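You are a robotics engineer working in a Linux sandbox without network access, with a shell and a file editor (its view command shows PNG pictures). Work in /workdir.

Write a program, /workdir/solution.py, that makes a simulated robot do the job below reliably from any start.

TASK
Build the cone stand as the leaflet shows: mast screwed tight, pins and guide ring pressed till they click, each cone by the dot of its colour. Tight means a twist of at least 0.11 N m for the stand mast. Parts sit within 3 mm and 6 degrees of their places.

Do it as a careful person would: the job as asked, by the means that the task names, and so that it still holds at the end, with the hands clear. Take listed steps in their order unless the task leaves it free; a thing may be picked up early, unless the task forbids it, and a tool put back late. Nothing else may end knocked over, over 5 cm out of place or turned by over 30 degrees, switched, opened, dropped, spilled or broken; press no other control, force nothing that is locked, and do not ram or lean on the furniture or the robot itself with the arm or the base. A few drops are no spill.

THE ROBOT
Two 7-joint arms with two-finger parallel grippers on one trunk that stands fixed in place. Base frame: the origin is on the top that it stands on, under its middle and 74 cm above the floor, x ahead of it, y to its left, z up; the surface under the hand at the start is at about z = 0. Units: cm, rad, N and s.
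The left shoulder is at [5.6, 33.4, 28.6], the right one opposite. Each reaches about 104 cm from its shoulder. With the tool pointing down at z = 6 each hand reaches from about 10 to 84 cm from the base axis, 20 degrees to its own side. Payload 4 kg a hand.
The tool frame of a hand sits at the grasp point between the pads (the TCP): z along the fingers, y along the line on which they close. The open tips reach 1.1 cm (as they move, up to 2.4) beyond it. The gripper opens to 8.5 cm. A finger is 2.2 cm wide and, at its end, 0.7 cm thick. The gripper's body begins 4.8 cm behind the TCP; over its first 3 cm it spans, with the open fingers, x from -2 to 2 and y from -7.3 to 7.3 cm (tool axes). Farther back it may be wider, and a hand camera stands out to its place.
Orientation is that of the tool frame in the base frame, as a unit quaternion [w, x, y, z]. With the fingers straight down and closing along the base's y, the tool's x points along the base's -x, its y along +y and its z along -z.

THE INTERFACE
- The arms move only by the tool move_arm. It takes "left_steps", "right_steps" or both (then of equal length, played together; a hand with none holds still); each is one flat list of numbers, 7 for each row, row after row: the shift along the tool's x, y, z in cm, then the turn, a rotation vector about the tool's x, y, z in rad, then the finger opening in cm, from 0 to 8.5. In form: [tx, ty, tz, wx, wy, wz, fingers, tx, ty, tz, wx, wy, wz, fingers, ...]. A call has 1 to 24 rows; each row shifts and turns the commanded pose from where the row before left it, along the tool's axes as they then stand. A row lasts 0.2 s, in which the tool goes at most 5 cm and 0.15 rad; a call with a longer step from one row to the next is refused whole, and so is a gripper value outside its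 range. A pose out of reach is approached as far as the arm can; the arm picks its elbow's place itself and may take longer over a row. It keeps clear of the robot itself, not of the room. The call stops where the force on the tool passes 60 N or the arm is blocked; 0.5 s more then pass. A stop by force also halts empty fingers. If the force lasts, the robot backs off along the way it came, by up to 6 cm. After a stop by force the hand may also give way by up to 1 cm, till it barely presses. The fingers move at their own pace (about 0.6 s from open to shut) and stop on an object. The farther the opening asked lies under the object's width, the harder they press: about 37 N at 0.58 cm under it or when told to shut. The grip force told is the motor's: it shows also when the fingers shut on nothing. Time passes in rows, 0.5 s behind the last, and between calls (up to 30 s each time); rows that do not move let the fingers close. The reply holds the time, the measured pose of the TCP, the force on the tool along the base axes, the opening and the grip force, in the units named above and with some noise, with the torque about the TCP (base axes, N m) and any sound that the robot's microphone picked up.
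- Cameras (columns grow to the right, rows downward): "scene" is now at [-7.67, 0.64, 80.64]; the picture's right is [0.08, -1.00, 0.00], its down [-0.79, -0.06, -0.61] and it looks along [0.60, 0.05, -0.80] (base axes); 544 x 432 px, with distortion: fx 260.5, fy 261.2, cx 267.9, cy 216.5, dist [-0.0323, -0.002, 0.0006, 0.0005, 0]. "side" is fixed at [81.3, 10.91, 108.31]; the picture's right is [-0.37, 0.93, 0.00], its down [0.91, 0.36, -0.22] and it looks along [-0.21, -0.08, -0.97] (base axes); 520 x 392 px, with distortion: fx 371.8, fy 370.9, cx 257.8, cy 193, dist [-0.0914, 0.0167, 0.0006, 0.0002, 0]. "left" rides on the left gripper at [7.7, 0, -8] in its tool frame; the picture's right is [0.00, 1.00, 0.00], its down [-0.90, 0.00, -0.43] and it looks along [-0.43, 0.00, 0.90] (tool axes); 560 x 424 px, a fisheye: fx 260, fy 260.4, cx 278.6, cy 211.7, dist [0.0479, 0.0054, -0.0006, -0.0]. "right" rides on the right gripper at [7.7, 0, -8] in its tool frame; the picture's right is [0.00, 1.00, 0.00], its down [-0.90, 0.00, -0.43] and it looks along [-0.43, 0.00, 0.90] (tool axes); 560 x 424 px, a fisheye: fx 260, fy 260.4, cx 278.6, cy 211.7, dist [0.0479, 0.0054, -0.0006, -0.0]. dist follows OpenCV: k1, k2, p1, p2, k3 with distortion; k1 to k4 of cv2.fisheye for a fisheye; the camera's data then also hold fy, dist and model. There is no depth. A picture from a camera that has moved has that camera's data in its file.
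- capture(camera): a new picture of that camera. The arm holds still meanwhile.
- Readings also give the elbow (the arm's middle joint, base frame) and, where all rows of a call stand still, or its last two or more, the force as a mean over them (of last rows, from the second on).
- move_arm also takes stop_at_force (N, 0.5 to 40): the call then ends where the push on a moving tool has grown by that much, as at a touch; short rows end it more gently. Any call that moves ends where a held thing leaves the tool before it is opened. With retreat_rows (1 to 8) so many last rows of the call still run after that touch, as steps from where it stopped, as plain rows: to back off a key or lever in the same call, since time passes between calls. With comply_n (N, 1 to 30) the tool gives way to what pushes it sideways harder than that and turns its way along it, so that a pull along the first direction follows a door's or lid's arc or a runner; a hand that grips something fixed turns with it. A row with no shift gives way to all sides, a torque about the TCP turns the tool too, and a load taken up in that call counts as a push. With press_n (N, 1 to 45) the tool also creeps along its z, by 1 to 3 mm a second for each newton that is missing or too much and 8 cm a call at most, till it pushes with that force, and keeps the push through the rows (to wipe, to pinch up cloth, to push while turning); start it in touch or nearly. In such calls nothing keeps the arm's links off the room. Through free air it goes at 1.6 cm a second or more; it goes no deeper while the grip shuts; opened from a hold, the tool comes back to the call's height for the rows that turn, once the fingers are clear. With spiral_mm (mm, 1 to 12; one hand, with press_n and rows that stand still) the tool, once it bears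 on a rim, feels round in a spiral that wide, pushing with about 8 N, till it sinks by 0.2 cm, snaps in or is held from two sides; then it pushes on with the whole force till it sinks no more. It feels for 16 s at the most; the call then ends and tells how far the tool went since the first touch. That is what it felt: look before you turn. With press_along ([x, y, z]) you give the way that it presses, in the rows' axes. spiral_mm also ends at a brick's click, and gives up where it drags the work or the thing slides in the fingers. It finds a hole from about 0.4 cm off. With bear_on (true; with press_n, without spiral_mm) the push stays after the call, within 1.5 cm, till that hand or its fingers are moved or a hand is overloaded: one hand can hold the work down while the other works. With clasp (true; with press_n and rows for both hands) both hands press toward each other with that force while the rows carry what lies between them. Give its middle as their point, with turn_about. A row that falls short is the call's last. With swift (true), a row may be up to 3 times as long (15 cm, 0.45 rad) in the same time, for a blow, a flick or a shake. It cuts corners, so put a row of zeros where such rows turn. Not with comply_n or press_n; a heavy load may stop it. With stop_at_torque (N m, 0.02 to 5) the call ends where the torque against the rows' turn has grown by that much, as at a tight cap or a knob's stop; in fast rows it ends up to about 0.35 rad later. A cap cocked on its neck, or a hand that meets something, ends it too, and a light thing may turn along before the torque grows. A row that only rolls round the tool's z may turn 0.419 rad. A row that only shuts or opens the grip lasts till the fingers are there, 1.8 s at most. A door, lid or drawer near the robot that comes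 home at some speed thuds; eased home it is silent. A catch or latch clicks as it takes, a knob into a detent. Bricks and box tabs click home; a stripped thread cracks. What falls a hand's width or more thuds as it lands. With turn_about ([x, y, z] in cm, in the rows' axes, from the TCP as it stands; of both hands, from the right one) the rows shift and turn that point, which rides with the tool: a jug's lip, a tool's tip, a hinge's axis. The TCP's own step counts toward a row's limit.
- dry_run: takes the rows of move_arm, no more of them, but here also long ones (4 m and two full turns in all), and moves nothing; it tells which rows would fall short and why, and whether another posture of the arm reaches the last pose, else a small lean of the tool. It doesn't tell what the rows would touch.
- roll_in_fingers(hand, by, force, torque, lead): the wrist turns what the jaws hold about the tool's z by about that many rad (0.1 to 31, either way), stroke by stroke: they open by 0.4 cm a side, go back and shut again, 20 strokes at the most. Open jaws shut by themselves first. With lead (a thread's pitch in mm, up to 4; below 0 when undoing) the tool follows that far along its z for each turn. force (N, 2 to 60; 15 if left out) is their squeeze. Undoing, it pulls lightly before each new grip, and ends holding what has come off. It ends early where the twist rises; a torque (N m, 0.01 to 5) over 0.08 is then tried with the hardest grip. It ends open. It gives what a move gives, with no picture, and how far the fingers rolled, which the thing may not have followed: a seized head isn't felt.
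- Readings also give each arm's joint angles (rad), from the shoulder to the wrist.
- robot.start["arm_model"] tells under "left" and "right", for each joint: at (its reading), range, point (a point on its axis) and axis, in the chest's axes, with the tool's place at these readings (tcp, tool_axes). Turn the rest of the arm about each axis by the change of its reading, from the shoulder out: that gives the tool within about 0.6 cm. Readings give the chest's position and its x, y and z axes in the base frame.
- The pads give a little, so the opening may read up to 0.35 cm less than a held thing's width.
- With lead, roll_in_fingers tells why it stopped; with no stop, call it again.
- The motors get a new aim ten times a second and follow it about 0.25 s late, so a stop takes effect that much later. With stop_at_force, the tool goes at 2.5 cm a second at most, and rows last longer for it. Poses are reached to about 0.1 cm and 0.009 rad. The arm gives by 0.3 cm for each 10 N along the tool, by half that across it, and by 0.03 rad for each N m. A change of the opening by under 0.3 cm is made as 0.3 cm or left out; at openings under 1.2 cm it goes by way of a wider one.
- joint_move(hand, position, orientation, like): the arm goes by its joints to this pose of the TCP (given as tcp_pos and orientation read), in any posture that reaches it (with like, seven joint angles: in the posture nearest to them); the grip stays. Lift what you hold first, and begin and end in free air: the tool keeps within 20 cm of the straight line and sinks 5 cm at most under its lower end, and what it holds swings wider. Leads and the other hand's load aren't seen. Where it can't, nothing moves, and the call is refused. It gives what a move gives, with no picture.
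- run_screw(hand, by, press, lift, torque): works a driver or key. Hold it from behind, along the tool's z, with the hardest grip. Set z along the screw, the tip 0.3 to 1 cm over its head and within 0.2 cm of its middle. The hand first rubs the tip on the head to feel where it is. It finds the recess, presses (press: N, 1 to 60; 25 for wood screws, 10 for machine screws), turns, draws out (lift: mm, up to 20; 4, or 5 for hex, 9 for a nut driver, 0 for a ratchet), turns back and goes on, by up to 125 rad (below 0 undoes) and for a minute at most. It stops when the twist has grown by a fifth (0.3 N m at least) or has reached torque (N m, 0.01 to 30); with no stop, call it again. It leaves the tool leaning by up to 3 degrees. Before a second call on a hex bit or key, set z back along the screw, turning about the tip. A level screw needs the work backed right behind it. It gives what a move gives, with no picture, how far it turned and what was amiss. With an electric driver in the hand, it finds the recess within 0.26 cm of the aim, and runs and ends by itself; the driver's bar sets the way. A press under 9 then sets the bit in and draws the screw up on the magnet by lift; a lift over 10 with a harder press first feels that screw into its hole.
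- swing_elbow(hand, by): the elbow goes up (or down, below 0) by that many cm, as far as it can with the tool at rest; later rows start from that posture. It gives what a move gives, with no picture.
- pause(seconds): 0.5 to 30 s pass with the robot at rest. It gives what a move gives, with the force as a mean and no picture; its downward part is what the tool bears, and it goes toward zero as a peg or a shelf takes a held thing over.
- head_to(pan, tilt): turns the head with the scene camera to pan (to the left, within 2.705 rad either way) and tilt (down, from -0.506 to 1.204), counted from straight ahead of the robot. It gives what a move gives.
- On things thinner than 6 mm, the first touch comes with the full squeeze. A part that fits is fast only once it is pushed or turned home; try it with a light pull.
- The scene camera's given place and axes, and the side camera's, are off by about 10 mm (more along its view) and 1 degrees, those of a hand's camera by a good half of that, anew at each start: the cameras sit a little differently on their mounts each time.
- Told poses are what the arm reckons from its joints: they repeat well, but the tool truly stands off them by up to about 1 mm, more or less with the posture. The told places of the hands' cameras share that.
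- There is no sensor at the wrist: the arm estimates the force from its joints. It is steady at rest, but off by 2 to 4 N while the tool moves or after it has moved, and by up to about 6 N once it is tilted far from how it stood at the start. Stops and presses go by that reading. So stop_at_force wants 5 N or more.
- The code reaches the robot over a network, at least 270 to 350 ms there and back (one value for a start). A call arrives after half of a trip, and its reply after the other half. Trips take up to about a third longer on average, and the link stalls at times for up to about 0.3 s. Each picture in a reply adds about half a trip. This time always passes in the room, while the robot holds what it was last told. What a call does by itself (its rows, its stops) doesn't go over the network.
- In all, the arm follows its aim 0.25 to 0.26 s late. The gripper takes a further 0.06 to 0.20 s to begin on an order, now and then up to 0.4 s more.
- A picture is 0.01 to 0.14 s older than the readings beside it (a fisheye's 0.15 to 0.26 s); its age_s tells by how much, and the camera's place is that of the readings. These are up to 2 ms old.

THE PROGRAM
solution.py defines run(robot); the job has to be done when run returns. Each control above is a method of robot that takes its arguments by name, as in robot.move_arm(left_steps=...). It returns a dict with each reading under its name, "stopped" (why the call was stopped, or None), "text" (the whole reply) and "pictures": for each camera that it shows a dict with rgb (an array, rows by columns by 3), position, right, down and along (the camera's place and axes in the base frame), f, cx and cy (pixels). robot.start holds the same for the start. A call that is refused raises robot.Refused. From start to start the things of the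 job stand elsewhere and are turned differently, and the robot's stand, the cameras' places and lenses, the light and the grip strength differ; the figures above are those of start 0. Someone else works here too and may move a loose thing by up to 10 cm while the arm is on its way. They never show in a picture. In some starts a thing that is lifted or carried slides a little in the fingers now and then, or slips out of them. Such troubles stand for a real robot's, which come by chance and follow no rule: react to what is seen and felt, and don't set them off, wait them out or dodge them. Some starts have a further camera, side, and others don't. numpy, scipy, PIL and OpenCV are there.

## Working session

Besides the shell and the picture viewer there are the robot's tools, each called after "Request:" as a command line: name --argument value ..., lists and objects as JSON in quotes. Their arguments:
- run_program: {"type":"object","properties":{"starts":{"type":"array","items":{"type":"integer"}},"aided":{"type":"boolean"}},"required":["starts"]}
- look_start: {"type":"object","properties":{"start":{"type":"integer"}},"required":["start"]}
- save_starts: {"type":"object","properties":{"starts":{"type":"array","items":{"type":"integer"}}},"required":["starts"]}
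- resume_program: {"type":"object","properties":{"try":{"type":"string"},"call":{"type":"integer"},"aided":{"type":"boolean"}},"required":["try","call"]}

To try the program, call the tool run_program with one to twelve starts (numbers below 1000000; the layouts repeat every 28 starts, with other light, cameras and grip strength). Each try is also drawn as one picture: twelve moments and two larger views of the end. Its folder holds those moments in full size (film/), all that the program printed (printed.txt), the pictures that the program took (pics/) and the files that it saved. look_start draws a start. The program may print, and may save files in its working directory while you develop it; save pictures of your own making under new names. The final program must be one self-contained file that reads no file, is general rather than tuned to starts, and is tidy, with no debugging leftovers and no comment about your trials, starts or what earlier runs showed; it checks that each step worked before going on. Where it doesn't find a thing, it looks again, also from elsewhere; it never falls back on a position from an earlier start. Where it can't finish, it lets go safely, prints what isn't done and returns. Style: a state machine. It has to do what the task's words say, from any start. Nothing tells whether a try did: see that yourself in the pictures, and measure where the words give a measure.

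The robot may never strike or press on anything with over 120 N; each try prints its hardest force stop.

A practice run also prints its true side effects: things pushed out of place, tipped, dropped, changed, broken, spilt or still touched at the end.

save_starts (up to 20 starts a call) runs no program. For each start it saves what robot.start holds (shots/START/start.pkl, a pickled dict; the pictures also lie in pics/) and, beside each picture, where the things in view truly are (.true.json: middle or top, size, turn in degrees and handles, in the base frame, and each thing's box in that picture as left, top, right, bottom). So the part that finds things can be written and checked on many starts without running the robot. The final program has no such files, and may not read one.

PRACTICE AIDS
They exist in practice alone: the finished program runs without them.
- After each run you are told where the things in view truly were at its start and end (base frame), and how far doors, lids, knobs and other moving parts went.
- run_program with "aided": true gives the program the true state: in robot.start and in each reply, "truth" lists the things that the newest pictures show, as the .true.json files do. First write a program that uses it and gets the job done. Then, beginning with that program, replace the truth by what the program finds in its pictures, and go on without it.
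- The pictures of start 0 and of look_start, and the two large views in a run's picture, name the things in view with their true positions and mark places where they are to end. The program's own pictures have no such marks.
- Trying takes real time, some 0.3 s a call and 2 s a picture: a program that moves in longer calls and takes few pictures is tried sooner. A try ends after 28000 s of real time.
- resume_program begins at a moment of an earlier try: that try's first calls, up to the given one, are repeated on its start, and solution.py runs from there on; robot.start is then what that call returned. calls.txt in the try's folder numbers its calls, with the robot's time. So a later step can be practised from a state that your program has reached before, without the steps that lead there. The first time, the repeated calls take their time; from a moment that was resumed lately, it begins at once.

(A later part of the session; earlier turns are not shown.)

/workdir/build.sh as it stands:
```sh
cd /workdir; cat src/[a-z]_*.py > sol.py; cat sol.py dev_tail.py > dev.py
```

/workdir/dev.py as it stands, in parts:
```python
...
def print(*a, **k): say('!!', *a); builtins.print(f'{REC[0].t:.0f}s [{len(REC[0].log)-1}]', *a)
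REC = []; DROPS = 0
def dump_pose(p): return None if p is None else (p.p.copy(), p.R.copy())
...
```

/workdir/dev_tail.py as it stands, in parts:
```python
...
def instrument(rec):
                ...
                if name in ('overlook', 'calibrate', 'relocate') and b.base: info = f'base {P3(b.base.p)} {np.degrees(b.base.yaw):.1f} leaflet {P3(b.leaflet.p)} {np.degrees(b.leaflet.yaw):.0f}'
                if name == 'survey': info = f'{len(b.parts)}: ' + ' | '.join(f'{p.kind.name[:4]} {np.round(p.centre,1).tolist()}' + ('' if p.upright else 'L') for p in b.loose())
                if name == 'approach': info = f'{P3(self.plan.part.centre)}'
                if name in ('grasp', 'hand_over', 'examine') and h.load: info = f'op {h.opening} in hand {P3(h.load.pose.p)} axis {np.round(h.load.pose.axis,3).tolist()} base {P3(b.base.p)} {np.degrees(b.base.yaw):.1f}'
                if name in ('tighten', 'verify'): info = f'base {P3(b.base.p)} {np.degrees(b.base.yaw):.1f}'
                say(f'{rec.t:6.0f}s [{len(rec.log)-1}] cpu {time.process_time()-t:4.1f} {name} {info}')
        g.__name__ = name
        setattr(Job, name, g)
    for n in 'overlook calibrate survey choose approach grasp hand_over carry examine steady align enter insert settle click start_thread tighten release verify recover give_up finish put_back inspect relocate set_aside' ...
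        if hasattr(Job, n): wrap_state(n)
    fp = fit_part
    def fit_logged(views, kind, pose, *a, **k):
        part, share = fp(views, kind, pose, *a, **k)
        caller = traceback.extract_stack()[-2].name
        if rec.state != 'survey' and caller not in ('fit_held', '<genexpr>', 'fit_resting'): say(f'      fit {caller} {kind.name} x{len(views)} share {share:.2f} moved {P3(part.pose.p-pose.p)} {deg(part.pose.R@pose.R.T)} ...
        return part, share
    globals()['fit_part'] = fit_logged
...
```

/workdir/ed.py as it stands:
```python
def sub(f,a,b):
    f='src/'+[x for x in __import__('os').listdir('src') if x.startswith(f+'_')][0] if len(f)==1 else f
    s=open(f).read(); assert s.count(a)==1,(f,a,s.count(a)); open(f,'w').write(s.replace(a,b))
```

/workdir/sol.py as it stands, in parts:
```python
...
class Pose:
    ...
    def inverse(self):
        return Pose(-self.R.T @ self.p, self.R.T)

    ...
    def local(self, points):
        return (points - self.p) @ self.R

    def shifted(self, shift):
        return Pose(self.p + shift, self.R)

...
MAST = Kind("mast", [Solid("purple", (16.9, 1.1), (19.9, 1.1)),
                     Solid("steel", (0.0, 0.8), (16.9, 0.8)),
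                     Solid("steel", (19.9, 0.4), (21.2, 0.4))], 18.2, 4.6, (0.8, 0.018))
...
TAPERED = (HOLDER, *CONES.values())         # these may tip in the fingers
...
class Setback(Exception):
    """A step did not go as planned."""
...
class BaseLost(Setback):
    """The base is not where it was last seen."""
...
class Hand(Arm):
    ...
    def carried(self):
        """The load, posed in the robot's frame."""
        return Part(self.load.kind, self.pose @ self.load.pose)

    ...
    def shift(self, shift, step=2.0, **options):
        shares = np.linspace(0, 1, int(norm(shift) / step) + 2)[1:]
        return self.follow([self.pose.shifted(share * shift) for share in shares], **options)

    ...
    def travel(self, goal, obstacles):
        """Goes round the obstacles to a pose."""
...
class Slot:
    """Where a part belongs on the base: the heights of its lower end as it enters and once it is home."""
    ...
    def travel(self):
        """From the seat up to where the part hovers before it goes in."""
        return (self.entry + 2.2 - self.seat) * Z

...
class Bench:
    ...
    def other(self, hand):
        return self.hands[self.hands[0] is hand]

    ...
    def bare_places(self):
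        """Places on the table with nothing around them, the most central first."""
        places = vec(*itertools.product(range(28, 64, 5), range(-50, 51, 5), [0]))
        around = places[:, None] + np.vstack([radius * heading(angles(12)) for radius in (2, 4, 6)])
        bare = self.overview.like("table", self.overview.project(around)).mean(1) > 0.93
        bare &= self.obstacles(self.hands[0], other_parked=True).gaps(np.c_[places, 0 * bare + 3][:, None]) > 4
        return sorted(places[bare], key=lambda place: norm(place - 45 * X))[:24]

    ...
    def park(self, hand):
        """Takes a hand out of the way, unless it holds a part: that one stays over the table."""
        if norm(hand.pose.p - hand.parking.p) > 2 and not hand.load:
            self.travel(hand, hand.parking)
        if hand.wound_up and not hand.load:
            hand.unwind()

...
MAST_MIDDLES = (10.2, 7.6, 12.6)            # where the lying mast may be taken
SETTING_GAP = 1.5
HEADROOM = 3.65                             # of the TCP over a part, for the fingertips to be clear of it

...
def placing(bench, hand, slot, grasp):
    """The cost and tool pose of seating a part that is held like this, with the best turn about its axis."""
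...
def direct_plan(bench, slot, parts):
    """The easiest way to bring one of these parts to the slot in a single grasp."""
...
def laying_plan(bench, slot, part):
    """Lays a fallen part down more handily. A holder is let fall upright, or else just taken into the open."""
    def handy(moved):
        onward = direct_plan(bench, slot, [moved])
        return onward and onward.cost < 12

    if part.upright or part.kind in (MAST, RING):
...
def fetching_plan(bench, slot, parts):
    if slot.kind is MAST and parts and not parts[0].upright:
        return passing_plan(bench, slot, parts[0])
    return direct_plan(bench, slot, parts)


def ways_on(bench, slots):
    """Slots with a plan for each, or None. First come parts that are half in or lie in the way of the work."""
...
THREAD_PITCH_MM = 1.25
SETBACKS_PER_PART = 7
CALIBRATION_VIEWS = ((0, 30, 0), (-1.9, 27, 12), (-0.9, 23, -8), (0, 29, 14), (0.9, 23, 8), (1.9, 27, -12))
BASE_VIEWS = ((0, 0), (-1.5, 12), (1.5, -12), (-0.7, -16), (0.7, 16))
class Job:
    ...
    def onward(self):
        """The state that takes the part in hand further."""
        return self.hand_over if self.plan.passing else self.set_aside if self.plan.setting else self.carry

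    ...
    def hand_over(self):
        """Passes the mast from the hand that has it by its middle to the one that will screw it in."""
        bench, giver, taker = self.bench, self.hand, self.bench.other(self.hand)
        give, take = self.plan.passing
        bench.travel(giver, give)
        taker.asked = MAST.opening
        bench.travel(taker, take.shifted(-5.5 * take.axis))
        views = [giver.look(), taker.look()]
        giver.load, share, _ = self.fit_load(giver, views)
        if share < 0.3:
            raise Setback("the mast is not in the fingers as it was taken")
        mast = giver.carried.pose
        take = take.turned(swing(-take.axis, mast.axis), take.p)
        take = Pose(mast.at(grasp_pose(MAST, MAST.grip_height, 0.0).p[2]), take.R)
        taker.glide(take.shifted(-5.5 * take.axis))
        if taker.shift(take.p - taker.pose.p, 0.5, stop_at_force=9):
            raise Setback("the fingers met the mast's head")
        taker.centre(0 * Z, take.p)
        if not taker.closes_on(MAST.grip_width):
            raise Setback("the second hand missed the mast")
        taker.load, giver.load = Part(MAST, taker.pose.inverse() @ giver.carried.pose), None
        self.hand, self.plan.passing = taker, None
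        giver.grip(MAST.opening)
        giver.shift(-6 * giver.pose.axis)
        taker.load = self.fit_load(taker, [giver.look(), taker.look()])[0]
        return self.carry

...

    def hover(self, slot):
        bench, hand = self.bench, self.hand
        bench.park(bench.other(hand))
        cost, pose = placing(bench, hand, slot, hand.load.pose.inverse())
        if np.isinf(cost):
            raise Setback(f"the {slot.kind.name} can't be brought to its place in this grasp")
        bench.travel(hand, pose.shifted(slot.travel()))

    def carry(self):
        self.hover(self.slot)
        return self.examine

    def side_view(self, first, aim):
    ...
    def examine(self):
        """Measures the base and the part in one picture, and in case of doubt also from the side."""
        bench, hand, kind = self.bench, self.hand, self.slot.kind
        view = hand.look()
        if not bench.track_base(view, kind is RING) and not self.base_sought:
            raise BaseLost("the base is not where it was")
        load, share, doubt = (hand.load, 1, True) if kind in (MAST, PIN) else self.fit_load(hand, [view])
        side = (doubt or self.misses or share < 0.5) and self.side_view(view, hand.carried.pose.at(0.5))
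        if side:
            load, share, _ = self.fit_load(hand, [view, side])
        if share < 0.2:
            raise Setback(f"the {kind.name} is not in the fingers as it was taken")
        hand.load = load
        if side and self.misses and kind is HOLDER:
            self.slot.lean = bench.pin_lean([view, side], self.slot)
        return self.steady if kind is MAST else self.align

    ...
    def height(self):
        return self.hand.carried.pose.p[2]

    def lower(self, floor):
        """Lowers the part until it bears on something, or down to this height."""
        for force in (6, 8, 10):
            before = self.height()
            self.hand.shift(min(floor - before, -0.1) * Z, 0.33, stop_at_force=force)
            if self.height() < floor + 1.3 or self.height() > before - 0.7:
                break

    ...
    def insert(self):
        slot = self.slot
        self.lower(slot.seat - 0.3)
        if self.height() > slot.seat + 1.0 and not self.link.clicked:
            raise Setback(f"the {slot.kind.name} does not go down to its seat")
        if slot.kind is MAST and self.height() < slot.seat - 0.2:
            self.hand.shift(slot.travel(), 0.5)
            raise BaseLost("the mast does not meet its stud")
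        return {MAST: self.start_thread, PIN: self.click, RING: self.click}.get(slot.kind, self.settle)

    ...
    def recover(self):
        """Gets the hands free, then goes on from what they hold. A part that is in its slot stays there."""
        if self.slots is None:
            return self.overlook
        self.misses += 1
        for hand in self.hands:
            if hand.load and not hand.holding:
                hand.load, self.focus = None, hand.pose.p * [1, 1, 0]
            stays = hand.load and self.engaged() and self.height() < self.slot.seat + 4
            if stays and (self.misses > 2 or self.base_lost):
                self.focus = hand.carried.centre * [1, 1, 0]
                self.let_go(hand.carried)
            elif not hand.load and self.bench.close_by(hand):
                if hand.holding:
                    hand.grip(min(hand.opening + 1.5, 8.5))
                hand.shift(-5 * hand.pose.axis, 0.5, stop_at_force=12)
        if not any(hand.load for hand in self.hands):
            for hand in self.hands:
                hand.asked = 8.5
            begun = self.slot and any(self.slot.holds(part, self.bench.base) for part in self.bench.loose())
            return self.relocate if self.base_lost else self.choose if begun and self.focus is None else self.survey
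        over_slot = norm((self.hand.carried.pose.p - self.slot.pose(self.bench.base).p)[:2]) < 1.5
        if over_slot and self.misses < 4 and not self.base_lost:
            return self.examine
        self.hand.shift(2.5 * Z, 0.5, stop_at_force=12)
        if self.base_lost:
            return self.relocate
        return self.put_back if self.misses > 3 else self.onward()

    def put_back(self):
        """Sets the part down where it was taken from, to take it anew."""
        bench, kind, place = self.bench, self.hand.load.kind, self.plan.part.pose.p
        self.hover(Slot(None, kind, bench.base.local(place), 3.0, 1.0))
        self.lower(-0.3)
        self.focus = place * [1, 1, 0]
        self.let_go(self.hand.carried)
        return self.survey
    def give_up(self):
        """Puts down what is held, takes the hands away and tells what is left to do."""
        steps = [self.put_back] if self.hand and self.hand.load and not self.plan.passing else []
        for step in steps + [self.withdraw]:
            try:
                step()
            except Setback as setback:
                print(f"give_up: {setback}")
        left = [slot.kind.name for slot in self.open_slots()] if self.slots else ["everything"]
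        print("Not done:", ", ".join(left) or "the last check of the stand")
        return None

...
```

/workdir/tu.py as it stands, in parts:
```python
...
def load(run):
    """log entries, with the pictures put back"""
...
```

```bash
cd /workdir; cat > /tmp/e.py <<'EOF'
from ed import sub
sub('g','''    def hover(self, slot):
        bench, hand = self.bench, self.hand
        bench.park(bench.other(hand))
        cost, pose = placing(bench, hand, slot, hand.load.pose.inverse())
        if np.isinf(cost):
            raise Setback(f"the {slot.kind.name} can't be brought to its place in this grasp")
        bench.travel(hand, pose.shifted(slot.travel()))

    def carry(self):
        self.hover(self.slot)
        return self.examine
''','''    def hover(self, slots):
        """Brings the part over the first of these slots that its grasp allows; returns whether there is one."""
        bench, hand = self.bench, self.hand
        bench.park(bench.other(hand))
        for slot in slots:
            cost, pose = placing(bench, hand, slot, hand.load.pose.inverse())
            if np.isfinite(cost):
                bench.travel(hand, pose.shifted(slot.travel()))
                return True
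        return False

    def carry(self):
        if not self.hover([self.slot]):
            self.misses = MISSES_PER_GRASP
            raise Setback(f"the {self.slot.kind.name} can't be brought to its place in this grasp")
        return self.examine
''')
sub('g','''SETBACKS_PER_PART = 7
''','''SETBACKS_PER_PART = 8
MISSES_PER_GRASP = 3
''')
sub('g','''        if share < 0.2:
            raise Setback(f"the {kind.name} is not in the fingers as it was taken")''','''        if share < 0.3:
            self.misses += 1
            raise Setback(f"the {kind.name} is not in the fingers as it was taken")''')
sub('g','''        if slot.kind is MAST and self.height() < slot.seat - 0.2:
            self.hand.shift(slot.travel(), 0.5)
            raise BaseLost("the mast does not meet its stud")
''','''        if self.height() < slot.seat - 0.2 and not self.link.clicked and slot.kind not in TAPERED:
            self.hand.shift(slot.travel(), 0.5)
            raise BaseLost(f"the {slot.kind.name} does not meet its seat")
''')
sub('g','''            if stays and (self.misses > 2 or self.base_lost):''','''            if stays and (self.misses >= MISSES_PER_GRASP or self.base_lost):''')
sub('g','''        if over_slot and self.misses < 4 and not self.base_lost:''','''        if over_slot and self.misses <= MISSES_PER_GRASP and not self.base_lost:''')
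sub('g','''        return self.put_back if self.misses > 3 else self.onward()

    def put_back(self):
        """Sets the part down where it was taken from, to take it anew."""
        bench, kind, place = self.bench, self.hand.load.kind, self.plan.part.pose.p
        self.hover(Slot(None, kind, bench.base.local(place), 3.0, 1.0))
        self.lower(-0.3)
        self.focus = place * [1, 1, 0]
''','''        return self.put_down if self.misses > MISSES_PER_GRASP else self.onward()

    def put_down(self):
        """Stands the part on the bare table, to take it anew."""
        bench, kind = self.bench, self.hand.load.kind
        if not self.hover(Slot(None, kind, bench.base.local(place), 3.0, 1.0) for place in bench.bare_places()):
            raise Setback(f"the {kind.name} can't be put down in this grasp")
        self.lower(-0.3)
        self.focus = self.hand.carried.centre * [1, 1, 0]
''')
sub('g','''[self.put_back] if''','''[self.put_down] if''')
sub('f','''        return onward and onward.cost < 12
''','''        return onward and onward.cost < AWKWARD
''')
sub('f','''SETTING_GAP = 1.5
''','''AWKWARD = 12                                # the cost of a plan that leaves little room
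SETTING_GAP = 1.5
''')
sub('f','''    return direct_plan(bench, slot, parts)


def ways_on''','''    plan = direct_plan(bench, slot, parts)
    return plan and plan.cost > AWKWARD and laying_plan(bench, slot, plan.part) or plan


def ways_on''')
EOF
python3 /tmp/e.py; sed -i 's/put_back/put_down/' dev_tail.py; sh build.sh; grep -n "no holder is found" -B12 -A12 runs/025_start127/dev.txt | cut -c1-420;  grep -n "pin is not where" -B4 -A4 runs/025_start129/dev.txt | cut -c1-420
```

```text
232-      [690]     at [-0.02, 0.02, 10.1] ax [0.0, -0.002] F [2.5, 0.9, -0.7] op 2.23
233-  1368s [690] cpu  0.0 align 
234-      [691]  {'stop_at_force': 6}   at [-0.04, -0.03, 8.6] ax [0.0, -0.002] F [2.9, 0.6, 1.1] op 2.23
235-  1371s [691] cpu  0.0 enter 
236-      [692]  {'stop_at_force': 6} touch  at [-0.04, -0.03, 2.16] ax [0.0, -0.002] F [2.2, -2.0, 1.0] op 2.23
237-  1376s [692] cpu  0.0 insert 
238-      fit settle holder x1 share 0.79 moved [-0.03, 0.04, -0.0] [0.0, -0.0, -0.0] ERR [-0.06, 0.0, -0.0] tilt 0/0
239-  1378s [694] cpu  0.2 settle 
240-  1381s [696] cpu  0.0 release 
241-      fit seated holder x1 share 0.64 moved [-0.05, -0.02, -0.0] [0.1, -0.0, -0.0] ERR [-0.06, -0.02, -0.0] tilt 0/0
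242-  1383s [698] cpu  0.2 verify base [50.81, -7.65, 0.0] 9.5
243-  1383s [698] cpu  0.0 choose holder at [59.43, -24.62, 2.6] right cost 0.5 lean 0 -> [46.7, -13.4, 2.1]
244:!! choose: no holder is found within reach
245-  1386s [699] cpu  0.0 recover 
246-  1449s [753] cpu  4.0 survey 14: red  [46.8, -31.5, 5.6] | yell [46.3, -48.4, 5.6] | gree [48.9, -24.3, 5.6] | blue [46.4, -39.4, 5.6] | guid [50.0, 17.0, 1.7] | hold [57.6, -18.2, 2.5]
247-  1449s [753] cpu  0.4 choose holder at [57.61, -18.21, 2.48] right cost 1.7 lean 7 -> [45.06, -3.53, 2.1]
248-      fit_resting holder x1 share 0.65  moved [-0.05, 0.09, 0.01] [-0.0, 0.0, -0.0] ERR [-0.04, 0.08, -0.11] tilt 13/15 was ERR [0.01, -0.01, -0.12] 
249-  1460s [759] cpu  0.3 approach [57.56, -18.12, 2.49]
250-  1469s [764] cpu  0.0 grasp op 2.2 in hand [0.44, 0.02, 4.28] axis [-0.124, -0.005, -0.992] base [50.81, -7.65, 0.0] 9.5
251-  1477s [767] cpu  0.8 carry 
252-      fit_held holder x1 share 0.67  moved [0.0, -0.0, -0.14] [0.0, -0.0, 0.0] ERR [0.04, -0.04, 0.02] tilt 0/1 was ERR [0.04, -0.04, 0.15] 
253-  1478s [769] cpu  0.5 examine op 2.12 in hand [0.45, 0.02, 4.41] axis [-0.124, -0.005, -0.992] base [50.83, -7.73, 0.0] 9.5
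254-      [770]     at [-0.07, -0.01, 10.09] ax [0.002, -0.0] F [2.5, -1.1, -0.3] op 2.12
255-      [771]     at [0.02, -0.04, 10.15] ax [0.002, -0.0] F [2.5, -1.2, -0.7] op 2.12
256-  1482s [771] cpu  0.0 align 
43-   490s [225] cpu  0.2 verify base [49.69, -1.92, 0.0] 43.9
44-   490s [225] cpu  1.1 choose pin at [67.48, 34.11, 5.17] left cost 1.7 lean 0 -> [56.76, -2.05, 0.6]
45-      fit_resting pin x1 share 0.23  moved [0.07, 0.07, 0.0] [-0.0, 0.0, -0.0] ERR [-0.05, -1.12, -0.03] tilt 0/0 was ERR [-0.12, -1.19, -0.03] 
46-   502s [231] cpu  0.3 approach [67.48, 34.11, 5.17]
47:!! approach: the pin is not where it was
48-   502s [231] cpu  0.0 recover 
49-   523s [247] cpu  1.2 survey 14: red  [25.8, -14.2, 5.5] | yell [11.9, -22.6, 5.5] | gree [30.6, -9.2, 5.6] | blue [21.4, -19.7, 5.5] | guid [60.9, 20.6, 1.7] | hold [32.8, -22.0, 2.4] | hold [22.7, -33.8, 2.5] | hold [27.5, -27.1, 2.5] | hold [38.3, -16.7, 2.4] | pin [70.8, 32.5, 5.1] | pin [67.6, 35.3, 5.1] | pin [74.0, 29.8, 5.2] | pin [77.2, 27.1, 5.2]
50-   523s [247] cpu  1.1 choose pin at [67.65, 35.29, 5.11] left cost 1.7 lean 0 -> [56.76, -2.05, 0.6]
51-      fit_resting pin x1 share 0.94  moved [-0.05, 0.04, 0.0] [0.0, 0.0, 0.0] ERR [-0.0, 0.02, -0.09] tilt 0/0 was ERR [0.05, -0.01, -0.09] 
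```

```bash
cd /workdir; export OMP_NUM_THREADS=1 OPENBLAS_NUM_THREADS=1; python3 mock.py 3 17 2>&1 | grep -v across | cut -c1-250; python3 -m pyflakes sol.py 2>&1 | head; sed 's/DROPS = 0/DROPS = 4/' dev.py > solution.py
```

```text
Traceback (most recent call last):
  File "/workdir/mock.py", line 83, in <module>
    for n in (map(int,sys.argv[1:]) if sys.argv[1:] else range(28)): go(n,False)
                                                                     ~~^^^^^^^^^
  File "/workdir/mock.py", line 67, in go
    with contextlib.redirect_stdout(sys.stderr if __import__("os").environ.get("V") else buf): job.run()
                                                                                               ~~~~~~~^^
  File "/workdir/sol.py", line 1811, in run
    state = state()
  File "/workdir/sol.py", line 1900, in relocate
    if view and len(views) > 1 and bench.spot_base(views):
                                   ~~~~~~~~~~~~~~~^^^^^^^
  File "/workdir/sol.py", line 1545, in spot_base
    self.move_base(find_stand(views, self.base, self.colours, self.built()))
                   ~~~~~~~~~~^^^^^^^^^^^^^^^^^^^^^^^^^^^^^^^^^^^^^^^^^^^^^^
  File "/workdir/sol.py", line 918, in find_stand
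    masked = [(view, view.usable) for view in views]
                     ^^^^^^^^^^^
AttributeError: 'Vw' object has no attribute 'usable'
python3.13: No module named pyflakes
```

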